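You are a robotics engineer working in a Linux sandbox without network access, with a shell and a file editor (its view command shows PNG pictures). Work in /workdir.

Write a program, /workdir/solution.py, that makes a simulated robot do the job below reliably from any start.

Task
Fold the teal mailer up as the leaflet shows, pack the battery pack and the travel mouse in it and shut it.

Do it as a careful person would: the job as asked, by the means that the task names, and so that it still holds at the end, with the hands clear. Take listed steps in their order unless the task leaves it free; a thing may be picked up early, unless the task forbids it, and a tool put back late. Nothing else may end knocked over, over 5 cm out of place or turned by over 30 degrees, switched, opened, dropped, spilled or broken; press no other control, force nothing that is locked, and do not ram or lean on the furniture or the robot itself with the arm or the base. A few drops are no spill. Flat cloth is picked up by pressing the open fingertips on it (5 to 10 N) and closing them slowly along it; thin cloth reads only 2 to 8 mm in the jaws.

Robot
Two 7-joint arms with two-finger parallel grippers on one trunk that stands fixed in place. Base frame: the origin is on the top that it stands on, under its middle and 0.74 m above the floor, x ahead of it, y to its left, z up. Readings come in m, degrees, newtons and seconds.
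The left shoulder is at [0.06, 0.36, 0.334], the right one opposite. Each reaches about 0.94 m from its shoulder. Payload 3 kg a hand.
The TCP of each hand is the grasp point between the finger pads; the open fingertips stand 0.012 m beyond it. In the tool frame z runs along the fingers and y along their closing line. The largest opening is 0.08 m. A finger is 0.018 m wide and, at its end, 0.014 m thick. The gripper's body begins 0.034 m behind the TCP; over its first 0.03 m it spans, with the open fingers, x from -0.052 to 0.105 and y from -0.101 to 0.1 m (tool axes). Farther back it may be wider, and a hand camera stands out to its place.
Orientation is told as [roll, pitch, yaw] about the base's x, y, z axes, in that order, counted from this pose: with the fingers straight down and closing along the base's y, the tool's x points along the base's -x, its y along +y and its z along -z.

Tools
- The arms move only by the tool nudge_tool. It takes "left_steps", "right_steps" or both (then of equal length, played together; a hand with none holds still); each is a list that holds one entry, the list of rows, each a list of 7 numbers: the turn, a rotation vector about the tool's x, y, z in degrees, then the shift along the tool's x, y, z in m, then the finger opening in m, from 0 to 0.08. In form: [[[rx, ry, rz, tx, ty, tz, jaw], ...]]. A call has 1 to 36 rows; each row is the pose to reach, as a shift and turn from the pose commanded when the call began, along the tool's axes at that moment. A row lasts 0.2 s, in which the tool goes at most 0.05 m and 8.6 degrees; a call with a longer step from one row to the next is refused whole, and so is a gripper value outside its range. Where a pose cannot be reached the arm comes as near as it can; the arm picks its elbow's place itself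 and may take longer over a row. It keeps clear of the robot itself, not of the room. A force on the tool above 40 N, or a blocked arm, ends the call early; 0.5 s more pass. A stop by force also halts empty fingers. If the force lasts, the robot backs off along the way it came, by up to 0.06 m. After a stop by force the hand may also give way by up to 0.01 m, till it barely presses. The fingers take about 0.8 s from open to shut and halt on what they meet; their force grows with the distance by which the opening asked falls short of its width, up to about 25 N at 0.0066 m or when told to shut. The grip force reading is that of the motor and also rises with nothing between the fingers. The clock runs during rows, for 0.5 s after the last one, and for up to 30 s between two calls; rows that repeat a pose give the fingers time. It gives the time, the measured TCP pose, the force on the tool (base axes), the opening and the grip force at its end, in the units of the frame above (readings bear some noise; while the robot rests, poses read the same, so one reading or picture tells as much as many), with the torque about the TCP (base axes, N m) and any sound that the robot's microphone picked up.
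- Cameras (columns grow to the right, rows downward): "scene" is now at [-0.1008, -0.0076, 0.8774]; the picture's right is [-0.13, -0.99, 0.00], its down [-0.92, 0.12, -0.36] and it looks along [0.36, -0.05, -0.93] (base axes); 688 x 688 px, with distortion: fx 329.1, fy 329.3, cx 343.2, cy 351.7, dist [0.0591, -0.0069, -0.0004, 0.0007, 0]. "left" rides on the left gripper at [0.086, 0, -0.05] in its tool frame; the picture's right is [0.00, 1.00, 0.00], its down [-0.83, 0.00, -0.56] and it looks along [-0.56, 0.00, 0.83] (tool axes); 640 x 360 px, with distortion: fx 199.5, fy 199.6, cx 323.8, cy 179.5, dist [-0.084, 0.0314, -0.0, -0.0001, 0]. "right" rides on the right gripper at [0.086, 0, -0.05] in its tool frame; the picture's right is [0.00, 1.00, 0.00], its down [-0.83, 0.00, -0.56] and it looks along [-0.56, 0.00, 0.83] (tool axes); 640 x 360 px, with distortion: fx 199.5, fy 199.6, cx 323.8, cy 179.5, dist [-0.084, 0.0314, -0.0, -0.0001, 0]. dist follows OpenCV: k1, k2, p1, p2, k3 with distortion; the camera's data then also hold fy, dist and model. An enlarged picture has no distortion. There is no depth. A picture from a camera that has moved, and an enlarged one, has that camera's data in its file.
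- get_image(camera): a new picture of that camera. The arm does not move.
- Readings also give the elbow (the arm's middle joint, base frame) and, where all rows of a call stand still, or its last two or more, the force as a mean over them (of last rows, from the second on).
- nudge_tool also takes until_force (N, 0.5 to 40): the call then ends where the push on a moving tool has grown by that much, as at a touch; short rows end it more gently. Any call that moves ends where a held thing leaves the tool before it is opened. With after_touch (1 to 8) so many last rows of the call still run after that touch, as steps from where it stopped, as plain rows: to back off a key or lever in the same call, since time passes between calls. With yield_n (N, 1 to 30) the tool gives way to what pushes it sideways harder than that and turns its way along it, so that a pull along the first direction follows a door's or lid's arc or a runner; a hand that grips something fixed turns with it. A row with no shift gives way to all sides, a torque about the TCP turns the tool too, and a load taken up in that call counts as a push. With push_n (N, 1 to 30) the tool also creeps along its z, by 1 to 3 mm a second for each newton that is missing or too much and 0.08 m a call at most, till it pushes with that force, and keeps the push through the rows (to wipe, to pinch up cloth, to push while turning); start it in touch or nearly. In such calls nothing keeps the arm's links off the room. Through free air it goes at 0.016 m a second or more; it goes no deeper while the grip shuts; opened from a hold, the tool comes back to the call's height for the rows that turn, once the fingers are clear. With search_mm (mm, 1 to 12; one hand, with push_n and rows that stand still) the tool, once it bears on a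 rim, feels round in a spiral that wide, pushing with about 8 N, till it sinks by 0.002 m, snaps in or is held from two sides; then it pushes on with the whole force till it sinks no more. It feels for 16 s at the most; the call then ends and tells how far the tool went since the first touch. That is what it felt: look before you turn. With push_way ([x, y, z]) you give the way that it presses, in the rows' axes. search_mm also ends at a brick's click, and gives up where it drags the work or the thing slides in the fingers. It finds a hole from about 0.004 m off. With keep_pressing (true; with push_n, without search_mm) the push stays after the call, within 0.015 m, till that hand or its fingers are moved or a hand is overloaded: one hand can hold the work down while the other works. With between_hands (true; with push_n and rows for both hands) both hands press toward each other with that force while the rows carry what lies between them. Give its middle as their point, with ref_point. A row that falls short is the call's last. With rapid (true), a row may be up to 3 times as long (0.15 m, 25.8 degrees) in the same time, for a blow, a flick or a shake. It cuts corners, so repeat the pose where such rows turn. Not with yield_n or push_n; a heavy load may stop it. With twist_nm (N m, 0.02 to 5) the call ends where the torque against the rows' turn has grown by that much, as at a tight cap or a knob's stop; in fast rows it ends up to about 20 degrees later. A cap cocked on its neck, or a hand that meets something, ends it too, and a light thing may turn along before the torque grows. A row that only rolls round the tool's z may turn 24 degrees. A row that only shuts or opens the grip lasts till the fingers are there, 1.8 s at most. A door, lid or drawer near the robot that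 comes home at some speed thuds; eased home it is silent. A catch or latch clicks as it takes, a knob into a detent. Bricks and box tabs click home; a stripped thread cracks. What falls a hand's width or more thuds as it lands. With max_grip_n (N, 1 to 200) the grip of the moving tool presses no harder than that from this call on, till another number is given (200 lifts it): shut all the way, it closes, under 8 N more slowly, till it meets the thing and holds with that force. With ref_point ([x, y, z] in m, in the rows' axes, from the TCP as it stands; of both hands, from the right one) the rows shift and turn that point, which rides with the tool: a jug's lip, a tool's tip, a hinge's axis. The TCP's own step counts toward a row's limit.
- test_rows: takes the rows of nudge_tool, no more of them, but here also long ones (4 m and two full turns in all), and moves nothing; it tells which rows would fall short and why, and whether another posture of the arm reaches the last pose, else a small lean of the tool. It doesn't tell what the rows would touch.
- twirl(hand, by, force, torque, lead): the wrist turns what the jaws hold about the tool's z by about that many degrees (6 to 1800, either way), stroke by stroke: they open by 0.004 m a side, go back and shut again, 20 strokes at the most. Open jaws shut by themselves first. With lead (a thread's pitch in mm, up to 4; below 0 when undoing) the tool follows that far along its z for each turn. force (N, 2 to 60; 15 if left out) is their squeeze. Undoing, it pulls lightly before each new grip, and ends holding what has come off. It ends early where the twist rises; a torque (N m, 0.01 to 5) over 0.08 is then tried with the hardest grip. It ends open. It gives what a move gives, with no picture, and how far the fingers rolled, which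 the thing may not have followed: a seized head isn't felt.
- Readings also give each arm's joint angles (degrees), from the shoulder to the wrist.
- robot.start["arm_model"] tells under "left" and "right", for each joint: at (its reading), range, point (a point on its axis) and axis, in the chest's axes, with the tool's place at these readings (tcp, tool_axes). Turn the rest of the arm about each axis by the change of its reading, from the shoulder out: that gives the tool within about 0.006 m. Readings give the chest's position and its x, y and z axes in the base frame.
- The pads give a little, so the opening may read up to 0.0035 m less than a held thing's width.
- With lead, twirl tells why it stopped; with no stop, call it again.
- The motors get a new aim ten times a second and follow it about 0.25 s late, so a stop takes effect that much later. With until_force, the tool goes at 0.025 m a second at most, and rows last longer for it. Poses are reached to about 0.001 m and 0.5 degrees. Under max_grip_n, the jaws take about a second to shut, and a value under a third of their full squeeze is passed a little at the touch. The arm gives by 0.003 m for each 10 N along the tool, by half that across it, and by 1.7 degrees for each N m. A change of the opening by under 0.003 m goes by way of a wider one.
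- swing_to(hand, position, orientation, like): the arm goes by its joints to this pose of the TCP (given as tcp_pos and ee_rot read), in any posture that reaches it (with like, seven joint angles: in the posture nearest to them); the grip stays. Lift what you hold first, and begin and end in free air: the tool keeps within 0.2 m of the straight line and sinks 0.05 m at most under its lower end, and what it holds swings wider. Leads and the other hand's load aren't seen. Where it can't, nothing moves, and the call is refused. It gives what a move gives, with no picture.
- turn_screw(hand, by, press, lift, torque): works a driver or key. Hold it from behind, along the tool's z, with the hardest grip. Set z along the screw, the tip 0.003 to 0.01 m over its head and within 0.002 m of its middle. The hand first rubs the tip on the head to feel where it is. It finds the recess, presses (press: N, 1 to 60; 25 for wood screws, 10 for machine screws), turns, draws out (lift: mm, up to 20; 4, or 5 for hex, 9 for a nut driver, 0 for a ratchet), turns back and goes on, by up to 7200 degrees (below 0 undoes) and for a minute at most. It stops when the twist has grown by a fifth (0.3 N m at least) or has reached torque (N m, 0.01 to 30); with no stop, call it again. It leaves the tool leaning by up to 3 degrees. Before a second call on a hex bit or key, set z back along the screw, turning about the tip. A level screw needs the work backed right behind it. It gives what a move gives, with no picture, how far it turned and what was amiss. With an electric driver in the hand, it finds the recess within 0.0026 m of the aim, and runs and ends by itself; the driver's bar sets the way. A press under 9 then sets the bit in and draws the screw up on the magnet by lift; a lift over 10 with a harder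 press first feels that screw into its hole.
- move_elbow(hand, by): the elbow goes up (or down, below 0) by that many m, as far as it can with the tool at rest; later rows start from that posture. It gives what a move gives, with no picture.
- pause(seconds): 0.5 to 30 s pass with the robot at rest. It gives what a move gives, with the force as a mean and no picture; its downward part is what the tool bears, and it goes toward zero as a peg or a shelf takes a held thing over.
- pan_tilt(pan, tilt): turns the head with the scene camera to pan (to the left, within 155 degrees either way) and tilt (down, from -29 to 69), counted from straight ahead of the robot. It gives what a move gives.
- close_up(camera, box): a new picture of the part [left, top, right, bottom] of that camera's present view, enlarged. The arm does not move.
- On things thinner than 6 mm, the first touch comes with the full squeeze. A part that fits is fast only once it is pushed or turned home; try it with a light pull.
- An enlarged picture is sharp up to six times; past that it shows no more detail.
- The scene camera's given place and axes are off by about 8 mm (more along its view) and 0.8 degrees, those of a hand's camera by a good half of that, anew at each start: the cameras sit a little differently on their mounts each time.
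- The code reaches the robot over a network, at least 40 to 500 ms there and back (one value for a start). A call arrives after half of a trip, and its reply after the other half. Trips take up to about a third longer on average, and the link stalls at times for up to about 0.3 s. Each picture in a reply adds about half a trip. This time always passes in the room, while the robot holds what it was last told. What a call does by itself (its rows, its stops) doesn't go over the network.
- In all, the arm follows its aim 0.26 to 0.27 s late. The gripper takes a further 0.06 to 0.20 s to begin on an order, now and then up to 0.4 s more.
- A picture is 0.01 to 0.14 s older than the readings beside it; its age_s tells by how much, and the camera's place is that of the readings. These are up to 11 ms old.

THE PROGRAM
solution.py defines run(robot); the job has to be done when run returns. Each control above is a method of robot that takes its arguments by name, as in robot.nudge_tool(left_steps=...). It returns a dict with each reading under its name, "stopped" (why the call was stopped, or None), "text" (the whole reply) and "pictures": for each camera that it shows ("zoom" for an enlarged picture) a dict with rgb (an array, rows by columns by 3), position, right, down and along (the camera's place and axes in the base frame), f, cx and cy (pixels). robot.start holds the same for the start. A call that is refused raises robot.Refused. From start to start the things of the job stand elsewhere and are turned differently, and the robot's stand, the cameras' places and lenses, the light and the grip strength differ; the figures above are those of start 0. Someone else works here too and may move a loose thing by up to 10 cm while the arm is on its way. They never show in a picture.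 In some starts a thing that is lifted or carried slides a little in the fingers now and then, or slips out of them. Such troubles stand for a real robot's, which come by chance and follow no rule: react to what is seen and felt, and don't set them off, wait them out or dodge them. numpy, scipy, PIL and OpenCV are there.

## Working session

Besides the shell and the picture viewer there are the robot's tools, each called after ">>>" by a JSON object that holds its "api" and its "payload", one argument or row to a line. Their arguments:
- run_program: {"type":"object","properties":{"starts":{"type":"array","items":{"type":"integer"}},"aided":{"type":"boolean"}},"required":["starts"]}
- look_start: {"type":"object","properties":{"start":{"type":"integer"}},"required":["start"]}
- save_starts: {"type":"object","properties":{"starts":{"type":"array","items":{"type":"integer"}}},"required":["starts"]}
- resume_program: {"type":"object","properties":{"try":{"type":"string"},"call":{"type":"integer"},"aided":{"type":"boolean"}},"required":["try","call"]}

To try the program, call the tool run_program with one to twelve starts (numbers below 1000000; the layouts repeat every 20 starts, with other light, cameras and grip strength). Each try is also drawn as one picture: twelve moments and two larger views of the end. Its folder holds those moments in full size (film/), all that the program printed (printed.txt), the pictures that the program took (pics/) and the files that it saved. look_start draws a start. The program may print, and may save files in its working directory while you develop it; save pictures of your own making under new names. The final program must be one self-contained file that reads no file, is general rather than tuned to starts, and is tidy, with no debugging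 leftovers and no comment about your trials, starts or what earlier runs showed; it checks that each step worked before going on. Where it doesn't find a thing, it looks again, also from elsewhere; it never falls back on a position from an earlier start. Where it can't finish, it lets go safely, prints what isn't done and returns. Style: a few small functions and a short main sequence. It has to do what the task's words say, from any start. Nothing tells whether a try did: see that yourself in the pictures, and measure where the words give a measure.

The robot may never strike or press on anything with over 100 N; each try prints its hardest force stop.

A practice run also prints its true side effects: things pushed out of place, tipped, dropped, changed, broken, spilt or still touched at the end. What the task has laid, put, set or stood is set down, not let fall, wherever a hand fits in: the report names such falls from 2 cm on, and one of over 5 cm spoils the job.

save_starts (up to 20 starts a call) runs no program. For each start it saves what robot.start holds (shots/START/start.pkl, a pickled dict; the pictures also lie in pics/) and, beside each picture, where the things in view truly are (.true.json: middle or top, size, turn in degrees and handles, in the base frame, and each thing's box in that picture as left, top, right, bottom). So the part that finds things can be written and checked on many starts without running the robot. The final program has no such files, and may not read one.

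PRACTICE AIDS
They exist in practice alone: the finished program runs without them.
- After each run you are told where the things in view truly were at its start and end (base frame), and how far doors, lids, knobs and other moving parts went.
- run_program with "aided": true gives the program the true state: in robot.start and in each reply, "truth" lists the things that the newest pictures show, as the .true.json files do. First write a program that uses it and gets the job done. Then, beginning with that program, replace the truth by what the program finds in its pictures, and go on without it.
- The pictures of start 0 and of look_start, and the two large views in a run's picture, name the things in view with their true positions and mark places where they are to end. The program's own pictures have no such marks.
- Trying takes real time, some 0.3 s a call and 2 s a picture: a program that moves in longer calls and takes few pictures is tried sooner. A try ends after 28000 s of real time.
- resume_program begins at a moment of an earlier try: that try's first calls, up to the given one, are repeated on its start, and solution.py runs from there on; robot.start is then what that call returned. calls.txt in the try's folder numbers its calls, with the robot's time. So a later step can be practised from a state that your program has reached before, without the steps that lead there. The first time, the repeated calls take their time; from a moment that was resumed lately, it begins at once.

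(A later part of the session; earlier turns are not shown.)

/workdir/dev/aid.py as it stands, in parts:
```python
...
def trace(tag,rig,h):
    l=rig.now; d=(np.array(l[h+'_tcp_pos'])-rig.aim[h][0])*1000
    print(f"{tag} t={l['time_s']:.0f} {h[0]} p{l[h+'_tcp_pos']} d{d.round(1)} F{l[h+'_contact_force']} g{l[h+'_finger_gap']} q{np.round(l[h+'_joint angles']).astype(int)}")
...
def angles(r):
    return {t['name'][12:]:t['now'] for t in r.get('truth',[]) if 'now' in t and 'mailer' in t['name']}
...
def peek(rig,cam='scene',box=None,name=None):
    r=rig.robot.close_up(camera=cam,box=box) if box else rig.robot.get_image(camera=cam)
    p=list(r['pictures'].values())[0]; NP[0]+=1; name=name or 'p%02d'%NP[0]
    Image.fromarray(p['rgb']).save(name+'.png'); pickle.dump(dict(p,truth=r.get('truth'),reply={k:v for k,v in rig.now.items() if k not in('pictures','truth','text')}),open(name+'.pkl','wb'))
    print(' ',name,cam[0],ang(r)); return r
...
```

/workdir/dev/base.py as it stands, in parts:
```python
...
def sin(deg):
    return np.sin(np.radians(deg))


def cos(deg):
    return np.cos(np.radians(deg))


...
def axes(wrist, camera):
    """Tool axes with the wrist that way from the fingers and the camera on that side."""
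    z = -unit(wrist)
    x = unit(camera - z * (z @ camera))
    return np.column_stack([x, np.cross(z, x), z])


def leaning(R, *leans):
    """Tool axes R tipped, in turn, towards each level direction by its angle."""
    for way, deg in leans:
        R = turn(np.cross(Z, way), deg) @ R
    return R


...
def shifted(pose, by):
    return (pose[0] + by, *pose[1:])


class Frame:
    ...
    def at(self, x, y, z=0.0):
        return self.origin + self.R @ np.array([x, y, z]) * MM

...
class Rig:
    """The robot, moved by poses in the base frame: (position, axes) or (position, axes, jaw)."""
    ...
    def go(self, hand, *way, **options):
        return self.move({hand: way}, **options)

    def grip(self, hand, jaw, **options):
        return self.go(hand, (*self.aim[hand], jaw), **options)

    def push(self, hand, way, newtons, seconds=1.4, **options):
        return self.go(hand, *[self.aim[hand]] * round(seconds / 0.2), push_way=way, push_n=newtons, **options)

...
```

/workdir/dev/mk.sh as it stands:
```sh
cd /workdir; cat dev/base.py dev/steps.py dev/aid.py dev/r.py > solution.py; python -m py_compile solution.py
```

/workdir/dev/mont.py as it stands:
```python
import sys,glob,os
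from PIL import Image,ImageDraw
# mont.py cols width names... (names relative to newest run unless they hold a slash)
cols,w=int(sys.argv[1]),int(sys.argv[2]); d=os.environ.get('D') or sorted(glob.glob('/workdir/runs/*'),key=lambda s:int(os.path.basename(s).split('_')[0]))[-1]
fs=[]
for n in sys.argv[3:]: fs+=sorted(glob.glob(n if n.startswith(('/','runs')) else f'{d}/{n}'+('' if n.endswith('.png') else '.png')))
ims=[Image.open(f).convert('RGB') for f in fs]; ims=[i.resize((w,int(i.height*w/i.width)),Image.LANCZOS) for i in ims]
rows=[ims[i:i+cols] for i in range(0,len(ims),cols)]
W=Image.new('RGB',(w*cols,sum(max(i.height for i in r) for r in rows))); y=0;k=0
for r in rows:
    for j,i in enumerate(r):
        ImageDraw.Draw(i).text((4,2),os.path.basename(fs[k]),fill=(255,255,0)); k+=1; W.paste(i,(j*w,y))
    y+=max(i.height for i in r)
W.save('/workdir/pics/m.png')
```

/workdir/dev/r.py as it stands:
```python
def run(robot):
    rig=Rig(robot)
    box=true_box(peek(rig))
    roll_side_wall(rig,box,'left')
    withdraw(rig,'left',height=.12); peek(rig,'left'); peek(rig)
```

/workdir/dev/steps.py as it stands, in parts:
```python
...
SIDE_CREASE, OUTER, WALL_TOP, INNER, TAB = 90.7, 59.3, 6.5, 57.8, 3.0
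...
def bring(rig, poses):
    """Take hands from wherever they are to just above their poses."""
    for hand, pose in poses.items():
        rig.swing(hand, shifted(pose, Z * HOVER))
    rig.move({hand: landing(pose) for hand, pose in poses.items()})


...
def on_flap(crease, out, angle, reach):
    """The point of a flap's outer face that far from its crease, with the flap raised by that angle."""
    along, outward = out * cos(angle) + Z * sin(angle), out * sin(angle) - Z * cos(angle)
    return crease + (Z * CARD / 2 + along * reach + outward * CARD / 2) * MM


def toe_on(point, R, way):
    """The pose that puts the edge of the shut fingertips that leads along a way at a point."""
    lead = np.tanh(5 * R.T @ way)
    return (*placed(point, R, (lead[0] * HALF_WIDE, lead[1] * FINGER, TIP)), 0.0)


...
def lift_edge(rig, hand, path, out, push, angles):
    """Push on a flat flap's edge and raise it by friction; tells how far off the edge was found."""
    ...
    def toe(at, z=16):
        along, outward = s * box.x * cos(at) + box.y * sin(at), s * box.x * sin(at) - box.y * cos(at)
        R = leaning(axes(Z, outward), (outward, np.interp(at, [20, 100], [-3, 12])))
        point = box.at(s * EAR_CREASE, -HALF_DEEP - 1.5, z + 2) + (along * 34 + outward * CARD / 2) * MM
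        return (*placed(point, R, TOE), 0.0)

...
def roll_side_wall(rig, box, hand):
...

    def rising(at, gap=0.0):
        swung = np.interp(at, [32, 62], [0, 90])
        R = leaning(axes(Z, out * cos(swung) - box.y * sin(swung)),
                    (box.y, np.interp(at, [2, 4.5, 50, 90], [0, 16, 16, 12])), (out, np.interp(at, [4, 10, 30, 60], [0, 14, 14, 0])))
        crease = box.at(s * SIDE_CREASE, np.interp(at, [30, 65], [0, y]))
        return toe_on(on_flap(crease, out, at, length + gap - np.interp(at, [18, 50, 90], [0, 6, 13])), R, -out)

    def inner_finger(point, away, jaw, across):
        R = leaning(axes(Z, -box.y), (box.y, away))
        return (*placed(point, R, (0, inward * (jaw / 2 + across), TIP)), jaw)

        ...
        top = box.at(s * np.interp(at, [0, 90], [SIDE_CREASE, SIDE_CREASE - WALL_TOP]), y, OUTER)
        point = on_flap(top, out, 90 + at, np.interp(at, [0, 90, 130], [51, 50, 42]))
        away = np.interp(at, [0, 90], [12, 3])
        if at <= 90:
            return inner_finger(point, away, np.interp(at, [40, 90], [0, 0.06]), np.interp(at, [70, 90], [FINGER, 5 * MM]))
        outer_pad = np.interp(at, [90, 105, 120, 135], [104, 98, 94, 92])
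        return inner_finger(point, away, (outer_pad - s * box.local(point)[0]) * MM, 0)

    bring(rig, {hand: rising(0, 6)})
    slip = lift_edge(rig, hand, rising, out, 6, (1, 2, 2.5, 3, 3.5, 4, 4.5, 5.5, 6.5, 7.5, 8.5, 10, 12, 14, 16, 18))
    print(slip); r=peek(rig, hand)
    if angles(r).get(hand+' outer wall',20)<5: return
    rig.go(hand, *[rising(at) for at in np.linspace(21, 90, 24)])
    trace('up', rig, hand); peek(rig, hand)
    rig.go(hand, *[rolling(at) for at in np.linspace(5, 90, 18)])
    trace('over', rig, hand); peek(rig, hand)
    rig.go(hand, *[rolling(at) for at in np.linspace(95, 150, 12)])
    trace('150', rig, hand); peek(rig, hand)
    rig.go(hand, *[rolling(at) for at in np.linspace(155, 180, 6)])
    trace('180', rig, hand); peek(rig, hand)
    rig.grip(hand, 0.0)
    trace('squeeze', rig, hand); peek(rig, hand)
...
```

>>> {"api": "resume_program", "payload": {
  "try": "031_start0",
  "call": 83,
  "aided": true
}}

```text
start 0: the program ran to its end; ended at 261 s after 10 calls; force stops 0; side effects: mailer flap is still touched; picture: runs/036_start0/film.png
truly, at the start (base frame, m): teal mailer middle [0.306, -0.037, 0.002], turned 110.0 degrees; battery pack middle [0.272, 0.32, 0.008], turned -108.0 degrees; teal mailer inside top [0.302, -0.038, 0.003], turned 110.0 degrees; travel mouse middle [0.305, -0.38, 0.013], turned 96.0 degrees; teal mailer right front ear middle [0.346, 0.095, 0.002], turned to -0.0 degrees (shut 90.0, open 0.0); teal mailer front wall middle [0.384, -0.009, 0.002], turned to 0.0 degrees (shut 90.0, open 0.0); teal mailer left inner wall middle [0.369, -0.212, 0.002], turned to 0.0 degrees (shut 90.0, open 0.0); teal mailer right wall top middle [0.254, 0.107, 0.002], turned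 to 0.0 degrees (shut 90.0, open 0.0); teal mailer right inner wall middle [0.243, 0.138, 0.002], turned to 0.0 degrees (shut 90.0, open 0.0); teal mailer right outer wall middle [0.265, 0.076, 0.002], turned to -0.0 degrees (shut 90.0, open 0.0); teal mailer left wall top middle [0.358, -0.181, 0.002], turned to 0.0 degrees (shut 90.0, open 0.0); teal mailer left front ear middle [0.421, -0.114, 0.002], turned to -0.0 degrees (shut 90.0, open 0.0); teal mailer left outer wall middle [0.347, -0.15, 0.002], turned to -0.0 degrees (shut 90.0, open 0.0)
truly, at the end (base frame, m): teal mailer middle [0.32, 0.003, 0.002], turned -90.0 degrees; battery pack middle [0.272, 0.32, 0.008], turned -108.0 degrees; teal mailer inside top [0.324, 0.003, 0.003], turned -90.0 degrees; travel mouse middle [0.305, -0.38, 0.013], turned 96.0 degrees; teal mailer tuck flap middle [0.374, 0.004, 0.189], turned to -5.2 degrees (shut 90.0, open 0.0); teal mailer lid middle [0.38, 0.004, 0.111], turned to 17.7 degrees (shut 90.0, open 0.0); teal mailer left lid wing middle [0.379, 0.105, 0.112], turned to 0.3 degrees (shut 90.0, open 0.0); teal mailer right lid wing middle [0.381, -0.097, 0.112], turned to 0.4 degrees (shut 90.0, open 0.0); teal mailer left inner wall middle [0.318, 0.189, 0.002], turned to 0.6 degrees (shut 90.0, open 0.0); teal mailer left wall top middle [0.319, 0.157, 0.002], turned to -0.7 degrees (shut 90.0, open 0.0); teal mailer left front ear middle [0.28, 0.092, 0.035], turned to 86.1 degrees (shut 90.0, open 0.0); teal mailer left back ear middle [0.356, 0.092, 0.034], turned to 88.2 degrees (shut 90.0, open 0.0); teal mailer left outer wall middle [0.319, 0.124, 0.002], turned to 0.5 degrees (shut 90.0, open 0.0); teal mailer back wall middle [0.38, 0.004, 0.031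], turned to 78.3 degrees (shut 90.0, open 0.0); teal mailer right back ear middle [0.357, -0.085, 0.034], turned to 87.5 degrees (shut 90.0, open 0.0); teal mailer right front ear middle [0.282, -0.086, 0.035], turned to 86.6 degrees (shut 90.0, open 0.0)
truly, parts that move: teal mailer right front ear turns from 90 (shut) to 0 (open) degrees: -0 at the start, -0 to 86.6 on the way, 86.6 at the end; teal mailer front wall turns from 90 (shut) to 0 (open) degrees: 0 at the start, 0 to 74.4 on the way, 74.4 at the end; teal mailer left inner wall turns from 90 (shut) to 0 (open) degrees: 0 at the start, 0 to 0.7 on the way, 0.6 at the end; teal mailer right wall top turns from 90 (shut) to 0 (open) degrees: 0 at the start, 0 to 0 on the way, 0 at the end; teal mailer right inner wall turns from 90 (shut) to 0 (open) degrees: 0 at the start, 0 to 0 on the way, 0 at the end; teal mailer right outer wall turns from 90 (shut) to 0 (open) degrees: -0 at the start, -0 to -0 on the way, -0 at the end; teal mailer left wall top turns from 90 (shut) to 0 (open) degrees: 0 at the start, -0.7 to 0 on the way, -0.7 at the end; teal mailer left front ear turns from 90 (shut) to 0 (open) degrees: -0 at the start, -0 to 86.1 on the way, 86.1 at the end
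  p01 s BW=79 FW=74 LBE=88 LFE=86 lid=17 RBE=88 TF=-5  @[0.32, 0.003, 0.002] -90.0 tilt0
TXT 249.5 left hand out of reach, approached as far as the arm can: row 2 (row 2: joint 4 at its end (1 is at the shoulder); short by 0.012 m and 0.0 degrees)
TXT 251.5 left hand out of reach, approached as far as the arm can: row 6 (row 6: the arm would meet the robot's body; short by 0.003 m and 0.0 degrees)
push t=254 l p[0.3189, 0.2218, 0.0706] d[0. 0. 0.] F[-0.5, 0.7, 0.2] g0.0 q[115  -2 -92 173 -17   7 -50]
lifted t=258 l p[0.3181, 0.1974, 0.1096] d[0. 0. 0.] F[0.4, -0.5, 0.0] g0.0 q[ 95 -27 -84 167 -20  30 -58]
[ 0.     -0.0049  0.    ]
  p02 l BW=78 LBE=88 LFE=86 lid=18 RBE=88 RFE=87 TF=-5  @[0.32, 0.003, 0.002] -90.0 tilt0
  p03 l BW=78 LBE=88 LFE=86 lid=18 RBE=88 RFE=87 TF=-5  @[0.32, 0.003, 0.002] -90.0 tilt0
  p04 s BW=78 LBE=88 LFE=86 lid=18 RBE=88 RFE=87 TF=-5  @[0.32, 0.003, 0.002] -90.0 tilt0
```

```bash
cd /workdir; python - <<'E'
s=open('dev/steps.py').read()
s=s.replace("(box.y, np.interp(at, [2, 4.5, 50, 90], [0, 16, 16, 12]))","(box.y, np.interp(at, [2, 5, 45, 90], [12, 22, 22, 12]))")
s=s.replace("np.interp(at, [30, 65], [0, y]))","np.interp(at, [30, 65], [13, y + 8]))")
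s=s.replace("[0, 6, 13])), R, -out)","[0, 6, 13])), R, 0.5 * box.y - out)")
open('dev/steps.py','w').write(s)
E
sh dev/mk.sh
```

```text
(no output)
```

>>> {"api": "resume_program", "payload": {
  "try": "031_start0",
  "call": 83,
  "aided": true
}}

```text
start 0: the program ran to its end; ended at 285 s after 22 calls; force stops 0; side effects: mailer flap is still touched; picture: runs/037_start0/film.png
truly, at the start (base frame, m): teal mailer middle [0.306, -0.037, 0.002], turned 110.0 degrees; battery pack middle [0.272, 0.32, 0.008], turned -108.0 degrees; teal mailer inside top [0.302, -0.038, 0.003], turned 110.0 degrees; travel mouse middle [0.305, -0.38, 0.013], turned 96.0 degrees; teal mailer right front ear middle [0.346, 0.095, 0.002], turned to -0.0 degrees (shut 90.0, open 0.0); teal mailer front wall middle [0.384, -0.009, 0.002], turned to 0.0 degrees (shut 90.0, open 0.0); teal mailer left inner wall middle [0.369, -0.212, 0.002], turned to 0.0 degrees (shut 90.0, open 0.0); teal mailer right wall top middle [0.254, 0.107, 0.002], turned to 0.0 degrees (shut 90.0, open 0.0); teal mailer right inner wall middle [0.243, 0.138, 0.002], turned to 0.0 degrees (shut 90.0, open 0.0); teal mailer right outer wall middle [0.265, 0.076, 0.002], turned to -0.0 degrees (shut 90.0, open 0.0); teal mailer left wall top middle [0.358, -0.181, 0.002], turned to 0.0 degrees (shut 90.0, open 0.0); teal mailer left front ear middle [0.421, -0.114, 0.002], turned to -0.0 degrees (shut 90.0, open 0.0); teal mailer left outer wall middle [0.347, -0.15, 0.002], turned to -0.0 degrees (shut 90.0, open 0.0)
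truly, at the end (base frame, m): teal mailer middle [0.318, 0.003, 0.002], turned -90.0 degrees; battery pack middle [0.272, 0.32, 0.008], turned -108.0 degrees; teal mailer inside top [0.322, 0.003, 0.003], turned -90.0 degrees; travel mouse middle [0.305, -0.38, 0.013], turned 96.0 degrees; teal mailer tuck flap middle [0.374, 0.004, 0.189], turned to -4.9 degrees (shut 90.0, open 0.0); teal mailer left lid wing middle [0.379, 0.105, 0.112], turned to 0.3 degrees (shut 90.0, open 0.0); teal mailer left front ear middle [0.279, 0.092, 0.035], turned to 86.2 degrees (shut 90.0, open 0.0); teal mailer lid middle [0.38, 0.004, 0.111], turned to 18.5 degrees (shut 90.0, open 0.0); teal mailer left back ear middle [0.355, 0.092, 0.034], turned to 88.1 degrees (shut 90.0, open 0.0); teal mailer left outer wall middle [0.318, 0.124, 0.002], turned to 0.4 degrees (shut 90.0, open 0.0); teal mailer right lid wing middle [0.381, -0.098, 0.112], turned to 0.4 degrees (shut 90.0, open 0.0); teal mailer front wall middle [0.257, 0.003, 0.03], turned to 74.6 degrees (shut 90.0, open 0.0); teal mailer left wall top middle [0.317, 0.157, 0.002], turned to 0.1 degrees (shut 90.0, open 0.0); teal mailer back wall middle [0.379, 0.004, 0.03], turned to 77.3 degrees (shut 90.0, open 0.0); teal mailer left inner wall middle [0.317, 0.189, 0.002], turned to -0.1 degrees (shut 90.0, open 0.0); teal mailer right back ear middle [0.356, -0.085, 0.034], turned to 87.5 degrees (shut 90.0, open 0.0)
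truly, parts that move: teal mailer right front ear turns from 90 (shut) to 0 (open) degrees: -0 at the start, -0 to 86.6 on the way, 86.6 at the end; teal mailer front wall turns from 90 (shut) to 0 (open) degrees: 0 at the start, 0 to 74.6 on the way, 74.6 at the end; teal mailer left inner wall turns from 90 (shut) to 0 (open) degrees: 0 at the start, -0.1 to 6.8 on the way, -0.1 at the end; teal mailer right wall top turns from 90 (shut) to 0 (open) degrees: 0 at the start, 0 to 0 on the way, 0 at the end; teal mailer right inner wall turns from 90 (shut) to 0 (open) degrees: 0 at the start, 0 to 0 on the way, 0 at the end; teal mailer right outer wall turns from 90 (shut) to 0 (open) degrees: -0 at the start, -0 to -0 on the way, -0 at the end; teal mailer left wall top turns from 90 (shut) to 0 (open) degrees: 0 at the start, -0.7 to 7.3 on the way, 0.1 at the end; teal mailer left front ear turns from 90 (shut) to 0 (open) degrees: -0 at the start, -0 to 90.1 on the way, 86.2 at the end
  p01 s BW=79 FW=74 LBE=88 LFE=86 lid=17 RBE=88 TF=-5  @[0.32, 0.003, 0.002] -90.0 tilt0
push t=253 l p[0.3208, 0.2246, 0.0148] d[0. 0. 0.] F[-0.8, 6.5, 1.2] g0.0 q[ 19  15   8 164  15  12 -77]
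lifted t=258 l p[0.3234, 0.2212, 0.0518] d[0. 0. 0.] F[0.6, 0.7, -0.7] g0.0 q[   4    9   18  161   35   32 -104]
[ 0.     -0.0021  0.    ]
  p02 l BW=78 LBE=88 LFE=86 LIW=7 LOW=12 LWT=7 lid=18 RBE=88 RFE=87 TF=-5  @[0.319, 0.002, 0.002] -90.0 tilt0
up t=266 l p[0.3036, 0.1104, 0.1267] d[0.1 0.8 0.7] F[1.0, 0.3, -0.5] g0.0 q[ 15  -6  30 159  20  36  28]
  p03 l BW=78 FW=74 LBE=88 LFE=86 lid=18 RBE=88 TF=-5  @[0.319, 0.003, 0.002] -90.0 tilt0
over t=271 l p[0.3026, 0.0723, 0.075] d[ 0.1 -0.3  0.4] F[-0.1, 0.4, 0.8] g0.0598 q[ 20   8  27 159  -6  16  53]
  p04 l BW=77 FW=74 LBE=88 LFE=86 lid=18 RFE=87 TF=-5  @[0.319, 0.003, 0.002] -90.0 tilt0
150 t=275 l p[0.3016, 0.0806, 0.037] d[-0.8  0.3 -0.5] F[0.3, -0.2, -0.2] g0.0297 q[ 26  16  18 158 -17   9  59]
  p05 l BW=77 FW=74 LBE=88 LFE=86 lid=18 RFE=87 TF=-5  @[0.319, 0.003, 0.002] -90.0 tilt0
180 t=278 l p[0.3025, 0.0904, 0.0308] d[ 0.1 -0.3 -0.3] F[-0.2, -0.2, -0.6] g0.0096 q[ 26  17  16 159 -18   8  59]
  p06 l BW=77 FW=75 LBE=88 LFE=86 lid=18 RFE=87 TF=-5  @[0.319, 0.003, 0.002] -90.0 tilt0
squeeze t=280 l p[0.3024, 0.0903, 0.0308] d[ 0.  -0.4 -0.3] F[0.7, 0.0, -0.4] g0.003 q[ 26  17  16 158 -18   8  60]
  p07 l BW=77 FW=75 LBE=88 LFE=90 lid=18 RFE=87 TF=-5  @[0.318, 0.003, 0.002] -90.0 tilt0
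open t=282 l p[0.3024, 0.0903, 0.0308] d[ 0.  -0.4 -0.3] F[0.0, 0.1, 0.3] g0.0298 q[ 26  17  16 158 -18   8  60]
  p08 l BW=77 FW=75 LBE=88 LFE=86 lid=18 RFE=87 TF=-5  @[0.318, 0.003, 0.002] -90.0 tilt0
  p09 l BW=77 FW=75 LBE=88 LFE=86 lid=18 RBE=88 TF=-5  @[0.318, 0.003, 0.002] -90.0 tilt0
  p10 s BW=77 FW=75 LBE=88 LFE=86 lid=18 RBE=88 TF=-5  @[0.318, 0.003, 0.002] -90.0 tilt0
```

```bash
cd /workdir
python - <<'E'
s=open('dev/steps.py').read()
s=s.replace("np.interp(at, [18, 50, 90], [0, 6, 13])","np.interp(at, [5, 12, 18, 30, 50, 90], [0, 1.5, 4, 6, 8, 14])")
s=s.replace("np.interp(at, [4, 10, 30, 60], [0, 14, 14, 0])","np.interp(at, [4, 12, 30, 60], [0, 20, 20, 0])")
s=s.replace("rig.go(hand, *[rising(at) for at in np.linspace(21, 90, 24)])","rig.go(hand, *[shifted(rising(at), slip) for at in np.linspace(21, 90, 24)])")
s=s.replace("trace('up', rig, hand); peek(rig, hand)","trace('up', rig, hand); r=peek(rig)\n    if angles(r).get(hand+' outer wall',90)<50: return")
open('dev/steps.py','w').write(s)
E
sh dev/mk.sh
```

```text
(no output)
```

>>> {"api": "resume_program", "payload": {
  "try": "031_start0",
  "call": 83,
  "aided": true
}}

```text
start 0: the program ran to its end; ended at 269 s after 12 calls; force stops 0; side effects: mailer flap is still touched; picture: runs/038_start0/film.png
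truly, at the start (base frame, m): teal mailer middle [0.306, -0.037, 0.002], turned 110.0 degrees; battery pack middle [0.272, 0.32, 0.008], turned -108.0 degrees; teal mailer inside top [0.302, -0.038, 0.003], turned 110.0 degrees; travel mouse middle [0.305, -0.38, 0.013], turned 96.0 degrees; teal mailer right front ear middle [0.346, 0.095, 0.002], turned to -0.0 degrees (shut 90.0, open 0.0); teal mailer front wall middle [0.384, -0.009, 0.002], turned to 0.0 degrees (shut 90.0, open 0.0); teal mailer left inner wall middle [0.369, -0.212, 0.002], turned to 0.0 degrees (shut 90.0, open 0.0); teal mailer right wall top middle [0.254, 0.107, 0.002], turned to 0.0 degrees (shut 90.0, open 0.0); teal mailer right inner wall middle [0.243, 0.138, 0.002], turned to 0.0 degrees (shut 90.0, open 0.0); teal mailer right outer wall middle [0.265, 0.076, 0.002], turned to -0.0 degrees (shut 90.0, open 0.0); teal mailer left wall top middle [0.358, -0.181, 0.002], turned to 0.0 degrees (shut 90.0, open 0.0); teal mailer left front ear middle [0.421, -0.114, 0.002], turned to -0.0 degrees (shut 90.0, open 0.0); teal mailer left outer wall middle [0.347, -0.15, 0.002], turned to -0.0 degrees (shut 90.0, open 0.0)
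truly, at the end (base frame, m): teal mailer middle [0.318, 0.003, 0.002], turned -90.0 degrees; battery pack middle [0.272, 0.32, 0.008], turned -108.0 degrees; teal mailer inside top [0.322, 0.003, 0.003], turned -90.0 degrees; travel mouse middle [0.305, -0.38, 0.013], turned 96.0 degrees; teal mailer tuck flap middle [0.374, 0.003, 0.189], turned to -4.7 degrees (shut 90.0, open 0.0); teal mailer left lid wing middle [0.379, 0.104, 0.112], turned to 0.3 degrees (shut 90.0, open 0.0); teal mailer lid middle [0.38, 0.003, 0.111], turned to 18.5 degrees (shut 90.0, open 0.0); teal mailer left front ear middle [0.278, 0.092, 0.035], turned to 86.1 degrees (shut 90.0, open 0.0); teal mailer left back ear middle [0.354, 0.091, 0.034], turned to 88.1 degrees (shut 90.0, open 0.0); teal mailer right lid wing middle [0.38, -0.098, 0.112], turned to 0.4 degrees (shut 90.0, open 0.0); teal mailer left outer wall middle [0.317, 0.123, 0.003], turned to 2.0 degrees (shut 90.0, open 0.0); teal mailer left wall top middle [0.317, 0.156, 0.004], turned to 6.6 degrees (shut 90.0, open 0.0); teal mailer left inner wall middle [0.317, 0.188, 0.008], turned to -1.5 degrees (shut 90.0, open 0.0); teal mailer front wall middle [0.256, 0.003, 0.03], turned to 74.4 degrees (shut 90.0, open 0.0); teal mailer back wall middle [0.378, 0.003, 0.03], turned to 77.0 degrees (shut 90.0, open 0.0); teal mailer right back ear middle [0.355, -0.085, 0.034], turned to 87.5 degrees (shut 90.0, open 0.0)
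truly, parts that move: teal mailer right front ear turns from 90 (shut) to 0 (open) degrees: -0 at the start, -0 to 86.6 on the way, 86.6 at the end; teal mailer front wall turns from 90 (shut) to 0 (open) degrees: 0 at the start, 0 to 74.4 on the way, 74.4 at the end; teal mailer left inner wall turns from 90 (shut) to 0 (open) degrees: 0 at the start, -1.5 to 9.7 on the way, -1.5 at the end; teal mailer right wall top turns from 90 (shut) to 0 (open) degrees: 0 at the start, 0 to 0 on the way, 0 at the end; teal mailer right inner wall turns from 90 (shut) to 0 (open) degrees: 0 at the start, 0 to 0 on the way, 0 at the end; teal mailer right outer wall turns from 90 (shut) to 0 (open) degrees: -0 at the start, -0 to -0 on the way, -0 at the end; teal mailer left wall top turns from 90 (shut) to 0 (open) degrees: 0 at the start, -0.7 to 10.3 on the way, 6.6 at the end; teal mailer left front ear turns from 90 (shut) to 0 (open) degrees: -0 at the start, -0 to 86.1 on the way, 86.1 at the end
  p01 s BW=79 FW=74 LBE=88 LFE=86 lid=17 RBE=88 TF=-5  @[0.32, 0.003, 0.002] -90.0 tilt0
push t=253 l p[0.3208, 0.2249, 0.0149] d[0. 0. 0.] F[-0.9, 3.4, 0.4] g0.0002 q[ 19  15   8 164  17  12 -79]
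lifted t=258 l p[0.3235, 0.2212, 0.0483] d[0. 0. 0.] F[0.2, 3.2, 0.6] g0.0002 q[   2   10   18  160   43   34 -114]
[ 0.     -0.0018  0.    ]
  p02 l BW=78 LBE=88 LFE=86 LIW=10 LOW=8 LWT=10 lid=18 RBE=88 RFE=87 TF=-5  @[0.32, 0.002, 0.002] -90.0 tilt0
up t=266 l p[0.3035, 0.1077, 0.1252] d[-0.  -0.   0.2] F[0.4, -0.1, -0.2] g0.0002 q[ 14  -5  31 159  19  36  28]
  p03 s BW=77 FW=74 LBE=88 LFE=86 LOW=2 LWT=7 lid=18 RBE=88 RFE=87 TF=-5  @[0.318, 0.003, 0.002] -90.0 tilt0
  p04 l BW=77 FW=74 LBE=88 LFE=86 LOW=2 LWT=7 lid=18 RBE=88 TF=-5  @[0.318, 0.003, 0.002] -90.0 tilt0
  p05 s BW=77 FW=74 LBE=88 LFE=86 LOW=2 LWT=7 lid=18 RBE=88 TF=-5  @[0.318, 0.003, 0.002] -90.0 tilt0
```

```bash
cd /workdir; python - <<'E'
s=open('dev/steps.py').read()
s=s.replace("    rig.go(hand, *[shifted(rising(at), slip) for at in np.linspace(21, 90, 24)])\n","""    for a0 in range(21, 90, 9):
        rig.go(hand, *[shifted(rising(at), slip) for at in (a0, a0 + 3, min(a0 + 6, 90))])
        trace(str(a0 + 6), rig, hand); r = peek(rig, hand)
        if angles(r).get(hand+' outer wall',90)<5: return
""")
open('dev/steps.py','w').write(s)
E
sh dev/mk.sh
```

```text
(no output)
```

>>> {"api": "resume_program", "payload": {
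  "try": "031_start0",
  "call": 83,
  "aided": true
}}

```text
start 0: the program ran to its end; ended at 268 s after 16 calls; force stops 0; side effects: mailer flap is still touched; picture: runs/039_start0/film.png
truly, at the start (base frame, m): teal mailer middle [0.306, -0.037, 0.002], turned 110.0 degrees; battery pack middle [0.272, 0.32, 0.008], turned -108.0 degrees; teal mailer inside top [0.302, -0.038, 0.003], turned 110.0 degrees; travel mouse middle [0.305, -0.38, 0.013], turned 96.0 degrees; teal mailer right front ear middle [0.346, 0.095, 0.002], turned to -0.0 degrees (shut 90.0, open 0.0); teal mailer front wall middle [0.384, -0.009, 0.002], turned to 0.0 degrees (shut 90.0, open 0.0); teal mailer left inner wall middle [0.369, -0.212, 0.002], turned to 0.0 degrees (shut 90.0, open 0.0); teal mailer right wall top middle [0.254, 0.107, 0.002], turned to 0.0 degrees (shut 90.0, open 0.0); teal mailer right inner wall middle [0.243, 0.138, 0.002], turned to 0.0 degrees (shut 90.0, open 0.0); teal mailer right outer wall middle [0.265, 0.076, 0.002], turned to -0.0 degrees (shut 90.0, open 0.0); teal mailer left wall top middle [0.358, -0.181, 0.002], turned to 0.0 degrees (shut 90.0, open 0.0); teal mailer left front ear middle [0.421, -0.114, 0.002], turned to -0.0 degrees (shut 90.0, open 0.0); teal mailer left outer wall middle [0.347, -0.15, 0.002], turned to -0.0 degrees (shut 90.0, open 0.0)
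truly, at the end (base frame, m): teal mailer middle [0.317, 0.003, 0.002], turned -90.0 degrees; battery pack middle [0.272, 0.32, 0.008], turned -108.0 degrees; teal mailer inside top [0.321, 0.003, 0.003], turned -90.0 degrees; travel mouse middle [0.305, -0.38, 0.013], turned 96.0 degrees; teal mailer tuck flap middle [0.375, 0.003, 0.189], turned to -4.5 degrees (shut 90.0, open 0.0); teal mailer left lid wing middle [0.379, 0.104, 0.112], turned to 0.3 degrees (shut 90.0, open 0.0); teal mailer lid middle [0.38, 0.003, 0.111], turned to 18.6 degrees (shut 90.0, open 0.0); teal mailer left inner wall middle [0.316, 0.188, 0.01], turned to -1.4 degrees (shut 90.0, open 0.0); teal mailer left wall top middle [0.316, 0.156, 0.005], turned to 7.6 degrees (shut 90.0, open 0.0); teal mailer right lid wing middle [0.38, -0.098, 0.112], turned to 0.4 degrees (shut 90.0, open 0.0); teal mailer left back ear middle [0.354, 0.091, 0.034], turned to 88.1 degrees (shut 90.0, open 0.0); teal mailer left outer wall middle [0.317, 0.123, 0.003], turned to 2.9 degrees (shut 90.0, open 0.0); teal mailer left front ear middle [0.278, 0.092, 0.035], turned to 86.1 degrees (shut 90.0, open 0.0); teal mailer back wall middle [0.378, 0.003, 0.03], turned to 76.8 degrees (shut 90.0, open 0.0); teal mailer right back ear middle [0.355, -0.085, 0.034], turned to 87.5 degrees (shut 90.0, open 0.0); teal mailer right front ear middle [0.279, -0.086, 0.035], turned to 86.6 degrees (shut 90.0, open 0.0)
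truly, parts that move: teal mailer right front ear turns from 90 (shut) to 0 (open) degrees: -0 at the start, -0 to 86.6 on the way, 86.6 at the end; teal mailer front wall turns from 90 (shut) to 0 (open) degrees: 0 at the start, 0 to 74.4 on the way, 74.4 at the end; teal mailer left inner wall turns from 90 (shut) to 0 (open) degrees: 0 at the start, -1.4 to 14.6 on the way, -1.4 at the end; teal mailer right wall top turns from 90 (shut) to 0 (open) degrees: 0 at the start, 0 to 0 on the way, 0 at the end; teal mailer right inner wall turns from 90 (shut) to 0 (open) degrees: 0 at the start, 0 to 0 on the way, 0 at the end; teal mailer right outer wall turns from 90 (shut) to 0 (open) degrees: -0 at the start, -0 to -0 on the way, -0 at the end; teal mailer left wall top turns from 90 (shut) to 0 (open) degrees: 0 at the start, -0.7 to 23.4 on the way, 7.6 at the end; teal mailer left front ear turns from 90 (shut) to 0 (open) degrees: -0 at the start, -0 to 86.1 on the way, 86.1 at the end
  p01 s BW=79 FW=74 LBE=88 LFE=86 lid=17 RBE=88 TF=-5  @[0.32, 0.003, 0.002] -90.0 tilt0
push t=254 l p[0.3209, 0.225, 0.0149] d[0. 0. 0.] F[-1.8, 5.0, 1.0] g0.0002 q[ 19  15   8 164  14  12 -77]
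lifted t=258 l p[0.3233, 0.2214, 0.0482] d[0. 0. 0.] F[0.0, 3.1, 0.2] g0.0002 q[  -1   10   20  160   43   33 -115]
[ 0.     -0.0017  0.    ]
  p02 l BW=78 LBE=88 LFE=86 LIW=10 LOW=8 LWT=10 lid=18 RBE=88 RFE=87 TF=-5  @[0.319, 0.002, 0.002] -90.0 tilt0
27 t=260 l p[0.3236, 0.2114, 0.0662] d[-0.3 -1.1 -0.1] F[-1.4, 2.8, 1.6] g0.0002 q[   0    6   21  161   42   36 -112]
  p03 l BW=78 LBE=88 LFE=86 LIW=15 LOW=12 LWT=18 lid=18 RBE=88 RFE=87 TF=-5  @[0.319, 0.002, 0.002] -90.0 tilt0
36 t=262 l p[0.3191, 0.1976, 0.0836] d[-0.1 -0.8 -0.1] F[1.1, 2.2, 0.2] g0.0002 q[  2   2  23 162  39  38 -91]
  p04 l BW=78 LBE=88 LFE=86 LIW=14 LOW=18 LWT=23 lid=18 RBE=88 RFE=87 TF=-5  @[0.318, 0.002, 0.002] -89.0 tilt0
45 t=265 l p[0.3293, 0.1892, 0.0898] d[-0.3 -1.8 -0.5] F[0.0, 0.2, 0.4] g0.0002 q[  4   2  22 159  29  39 -52]
  p05 l BW=77 LBE=88 LFE=86 LOW=3 LWT=8 lid=18 RBE=88 RFE=87 TF=-4  @[0.317, 0.003, 0.002] -90.0 tilt0
  p06 l BW=77 LBE=88 LFE=86 LOW=3 LWT=8 lid=19 RBE=88 RFE=87 TF=-4  @[0.317, 0.003, 0.002] -90.0 tilt0
  p07 s BW=77 LBE=88 LFE=86 LOW=3 LWT=8 lid=19 RBE=88 RFE=87 TF=-4  @[0.317, 0.003, 0.002] -90.0 tilt0
```

```bash
cd /workdir
python - <<'E'
s=open('dev/steps.py').read()
a=s.index("    def rising(at, gap=0.0):"); b=s.index("    def inner_finger(point, away")
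s=s[:a]+'''    def toe(at, short, lean):
        swung = np.interp(at, [38, 65], [0, 90])
        R = leaning(axes(Z, out * cos(swung) - box.y * sin(swung)), (box.y, np.interp(at, [45, 90], [16, 12])), (out, lean))
        crease = box.at(s * SIDE_CREASE, np.interp(at, [35, 65], [13, y + 8]))
        return toe_on(on_flap(crease, out, at, length - short), R, 0.5 * box.y - out)

    def curling(at, gap=0.0):
        return toe(at, np.interp(at, [5, 12, 18, 36], [0, 1.5, 4, 10]) - gap, np.interp(at, [4, 12], [0, 20]))

    def rising(at):
        return toe(at, np.interp(at, [4, 30, 90], [7, 12, 14]), np.interp(at, [35, 65], [20, 0]))

'''+s[b:]
a=s.index("    bring(rig, {hand: rising(0, 6)})"); b=s.index("    trace('up', rig, hand)")
s=s[:a]+'''    bring(rig, {hand: curling(0, 6)})
    slip = lift_edge(rig, hand, curling, out, 6, (1, 2, 3, 4, 5, 6.5, 8, 10, 12, 14, 16, 18, 21, 24, 27, 30, 33, 36))
    rig.go(hand, *[shifted(toe(at, short, 20), slip) for at, short in ((28, 6), (20, 2), (13, -2), (8, -4), (5, -4), (4, -3), (4, 2))])
    print(slip); r=peek(rig, hand)
    rig.go(hand, *[shifted(rising(at), slip) for at in np.linspace(4, 37, 12)])
    trace('37', rig, hand); r=peek(rig, hand)
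    rig.go(hand, *[shifted(rising(at), slip) for at in np.linspace(40, 90, 18)])
'''+s[b:]
open('dev/steps.py','w').write(s)
E
sh dev/mk.sh
```

```text
(no output)
```

>>> {"api": "resume_program", "payload": {
  "try": "031_start0",
  "call": 83,
  "aided": true
}}

```text
start 0: the program ran to its end; ended at 291 s after 25 calls; force stops 0; side effects: mailer flap is still touched; picture: runs/040_start0/film.png
truly, at the start (base frame, m): teal mailer middle [0.306, -0.037, 0.002], turned 110.0 degrees; battery pack middle [0.272, 0.32, 0.008], turned -108.0 degrees; teal mailer inside top [0.302, -0.038, 0.003], turned 110.0 degrees; travel mouse middle [0.305, -0.38, 0.013], turned 96.0 degrees; teal mailer right front ear middle [0.346, 0.095, 0.002], turned to -0.0 degrees (shut 90.0, open 0.0); teal mailer front wall middle [0.384, -0.009, 0.002], turned to 0.0 degrees (shut 90.0, open 0.0); teal mailer left inner wall middle [0.369, -0.212, 0.002], turned to 0.0 degrees (shut 90.0, open 0.0); teal mailer right wall top middle [0.254, 0.107, 0.002], turned to 0.0 degrees (shut 90.0, open 0.0); teal mailer right inner wall middle [0.243, 0.138, 0.002], turned to 0.0 degrees (shut 90.0, open 0.0); teal mailer right outer wall middle [0.265, 0.076, 0.002], turned to -0.0 degrees (shut 90.0, open 0.0); teal mailer left wall top middle [0.358, -0.181, 0.002], turned to 0.0 degrees (shut 90.0, open 0.0); teal mailer left front ear middle [0.421, -0.114, 0.002], turned to -0.0 degrees (shut 90.0, open 0.0); teal mailer left outer wall middle [0.347, -0.15, 0.002], turned to -0.0 degrees (shut 90.0, open 0.0)
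truly, at the end (base frame, m): teal mailer middle [0.312, 0.003, 0.002], turned -89.0 degrees; battery pack middle [0.272, 0.32, 0.008], turned -108.0 degrees; teal mailer inside top [0.316, 0.003, 0.003], turned -89.0 degrees; travel mouse middle [0.305, -0.38, 0.013], turned 96.0 degrees; teal mailer tuck flap middle [0.374, 0.003, 0.189], turned to -2.7 degrees (shut 90.0, open 0.0); teal mailer left inner wall middle [0.31, 0.106, 0.069], turned to 65.2 degrees (shut 90.0, open 0.0); teal mailer left lid wing middle [0.376, 0.104, 0.111], turned to 0.3 degrees (shut 90.0, open 0.0); teal mailer left wall top middle [0.31, 0.13, 0.051], turned to 33.6 degrees (shut 90.0, open 0.0); teal mailer left front ear middle [0.273, 0.091, 0.034], turned to 86.2 degrees (shut 90.0, open 0.0); teal mailer left back ear middle [0.349, 0.091, 0.035], turned to 88.3 degrees (shut 90.0, open 0.0); teal mailer left outer wall middle [0.31, 0.112, 0.025], turned to 51.4 degrees (shut 90.0, open 0.0); teal mailer lid middle [0.378, 0.003, 0.111], turned to 18.4 degrees (shut 90.0, open 0.0); teal mailer right lid wing middle [0.379, -0.098, 0.111], turned to 0.4 degrees (shut 90.0, open 0.0); teal mailer front wall middle [0.251, 0.002, 0.03], turned to 76.8 degrees (shut 90.0, open 0.0); teal mailer back wall middle [0.373, 0.003, 0.03], turned to 75.0 degrees (shut 90.0, open 0.0); teal mailer right back ear middle [0.351, -0.085, 0.035], turned to 87.5 degrees (shut 90.0, open 0.0)
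truly, parts that move: teal mailer right front ear turns from 90 (shut) to 0 (open) degrees: -0 at the start, -0 to 86.6 on the way, 86.5 at the end; teal mailer front wall turns from 90 (shut) to 0 (open) degrees: 0 at the start, 0 to 76.8 on the way, 76.8 at the end; teal mailer left inner wall turns from 90 (shut) to 0 (open) degrees: 0 at the start, 0 to 114.3 on the way, 65.2 at the end; teal mailer right wall top turns from 90 (shut) to 0 (open) degrees: 0 at the start, 0 to 0 on the way, 0 at the end; teal mailer right inner wall turns from 90 (shut) to 0 (open) degrees: 0 at the start, 0 to 0 on the way, 0 at the end; teal mailer right outer wall turns from 90 (shut) to 0 (open) degrees: -0 at the start, -0 to -0 on the way, -0 at the end; teal mailer left wall top turns from 90 (shut) to 0 (open) degrees: 0 at the start, -0.7 to 65.1 on the way, 33.6 at the end; teal mailer left front ear turns from 90 (shut) to 0 (open) degrees: -0 at the start, -0 to 107.9 on the way, 86.2 at the end
  p01 s BW=79 FW=74 LBE=88 LFE=86 lid=17 RBE=88 TF=-5  @[0.32, 0.003, 0.002] -90.0 tilt0
push t=253 l p[0.3221, 0.225, 0.0154] d[0. 0. 0.] F[-2.2, 4.7, 1.4] g0.0 q[ 19  15   8 162  16  18 -80]
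lifted t=258 l p[0.3219, 0.2099, 0.074] d[0. 0. 0.] F[1.1, 0.9, -0.4] g0.0 q[  -2    2   26  164   50   31 -116]
[ 0.     -0.0017  0.    ]
  p02 l BW=78 LBE=88 LFE=86 LOW=5 lid=18 RBE=88 RFE=87 TF=-5  @[0.319, 0.002, 0.002] -89.0 tilt0
37 t=264 l p[0.32, 0.1959, 0.0798] d[-0.7  0.1  0.5] F[0.7, 1.8, -0.1] g0.0 q[   0    1   27  164   49   32 -111]
  p03 l BW=77 LBE=88 LFE=86 LIW=12 LOW=27 LWT=13 lid=19 RBE=88 RFE=87 TF=-5  @[0.318, 0.001, 0.002] -89.0 tilt0
up t=271 l p[0.3038, 0.107, 0.1255] d[ 0.3 -0.8  0.5] F[0.0, 0.9, -0.3] g0.0 q[  5  -6  41 159  21  36  27]
  p04 s BW=76 FW=74 LBE=88 LFE=87 LIW=6 LOW=82 LWT=13 lid=19 RBE=88 TF=-4  @[0.316, 0.002, 0.002] -89.0 tilt0
over t=276 l p[0.303, 0.0721, 0.0747] d[ 0.5 -0.5  0.1] F[-0.6, 0.6, 2.2] g0.0603 q[ 11   9  35 159 -11  16  56]
  p05 l BW=76 FW=75 LBE=107 LFE=108 LIW=24 LOW=94 LWT=65 lid=19 RFE=87 TF=-4  @[0.316, 0.002, 0.002] -89.0 tilt0
STOP 280.5 stopped in row 12 (left hand): the held thing left the tool; the commanded pose is now the measured one
150 t=280 l p[0.303, 0.0798, 0.0409] d[0. 0. 0.] F[1.0, -1.5, 3.6] g0.0308 q[ 19  16  23 158 -24  10  65]
  p06 l BW=76 FW=75 LBE=89 LFE=89 LIW=102 LOW=89 LWT=47 lid=19 RBE=88 RFE=87 TF=-4  @[0.316, 0.002, 0.002] -89.0 tilt0
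180 t=283 l p[0.3037, 0.086, 0.0357] d[ 1.3 -4.7  4.6] F[-0.3, -12.0, 13.5] g0.0221 q[ 19  17  21 158 -25   9  64]
  p07 l BW=77 FW=75 LBE=89 LFE=89 LIW=113 LOW=90 LWT=47 lid=18 RBE=88 RFE=87 TF=-4  @[0.315, 0.005, 0.002] -90.0 tilt0
squeeze t=285 l p[0.3036, 0.0869, 0.0351] d[ 1.2 -3.8  4. ] F[-0.4, -10.1, 11.1] g0.0208 q[ 20  17  21 158 -25   9  65]
  p08 l BW=77 FW=76 LBE=90 LFE=89 LIW=114 LOW=90 LWT=49 lid=17 RBE=88 RFE=87 TF=-4  @[0.315, 0.005, 0.002] -90.0 tilt0
open t=287 l p[0.3037, 0.086, 0.0357] d[ 1.3 -4.7  4.6] F[0.4, -3.9, 3.9] g0.0304 q[ 20  17  21 158 -25   9  65]
  p09 l BW=78 FW=77 LBE=89 LFE=89 LIW=110 LOW=89 LWT=46 lid=16 RBE=88 RFE=87 TF=-3  @[0.315, 0.005, 0.002] -90.0 tilt0
  p10 l BW=75 FW=77 LBE=88 LFE=86 LIW=65 LOW=51 LWT=34 lid=18 RBE=88 TF=-3  @[0.312, 0.003, 0.002] -89.0 tilt0
  p11 s BW=75 FW=77 LBE=88 LFE=86 LIW=65 LOW=51 LWT=34 lid=18 RBE=88 TF=-3  @[0.312, 0.003, 0.002] -89.0 tilt0
```

```bash
cd /workdir; python dev/mont.py 2 640 p05 p06 p08 p10
```

```text
(no output)
```

View /workdir/pics/m.png

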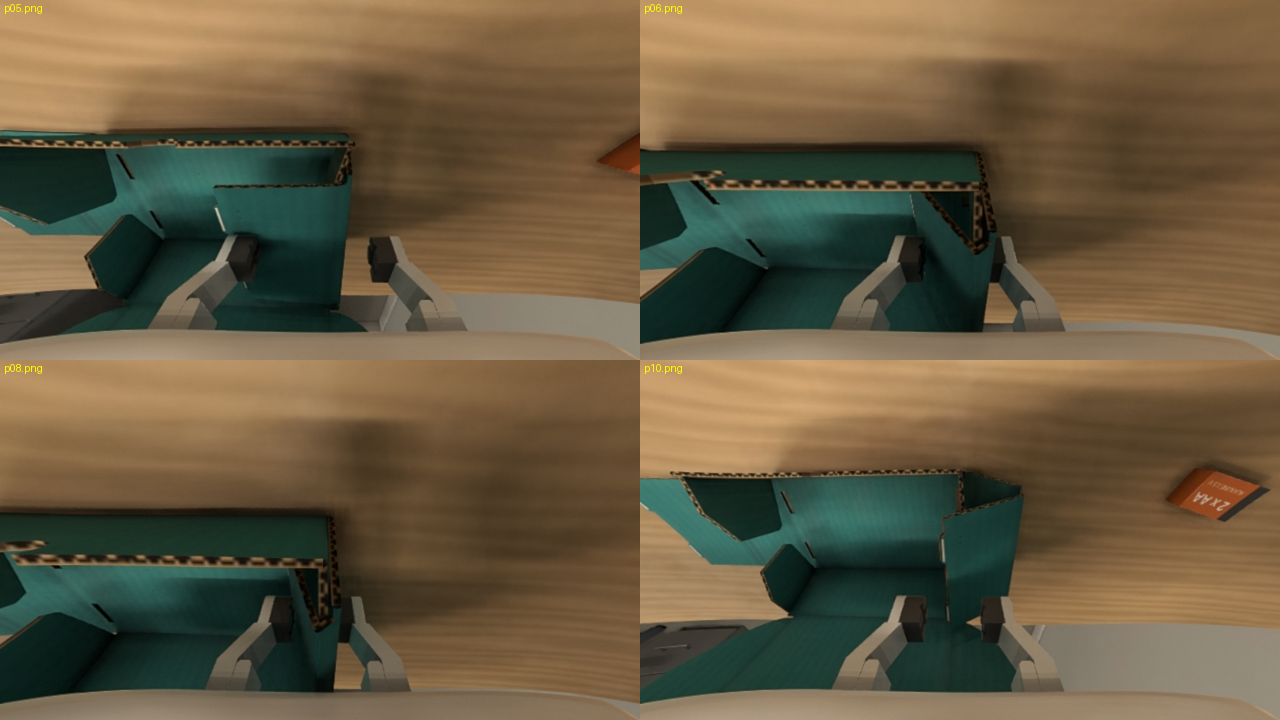

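```bash
cd /workdir; sed -n 92,102p runs/040_start0/calls.txt
cat > dev/r.py <<'E'
def run(robot):
    rig=Rig(robot); h='left'; p,R=rig.aim[h]; out=Y
    rig.go(h,(p-out*.002,R,.036)); trace('open',rig,h); peek(rig,h)
    for n in (8,18,30):
        rig.push(h,-Z,n,1.6); trace('press%d'%n,rig,h); peek(rig,h)
    for jaw in (.028,.02,.009):
        p,R=rig.aim[h]; y=.002+.0925-jaw/2
        rig.go(h,*[(np.array([p[0],y,p[2]]),R,jaw)]*6,push_way=-Z,push_n=25); trace('jaw',rig,h); peek(rig,h)
    rig.grip(h,0.0); trace('sq',rig,h); peek(rig,h)
    rig.grip(h,.03); peek(rig,h)
E
sh dev/mk.sh
```

```text
92 264.1 s nudge_tool
93 264.4 s get_image
94 270.9 s nudge_tool
95 271.2 s get_image
96 276.2 s nudge_tool
97 276.5 s get_image
98 280.5 s nudge_tool
99 280.9 s get_image
100 283.2 s nudge_tool
101 283.5 s get_image
102 284.9 s nudge_tool
```

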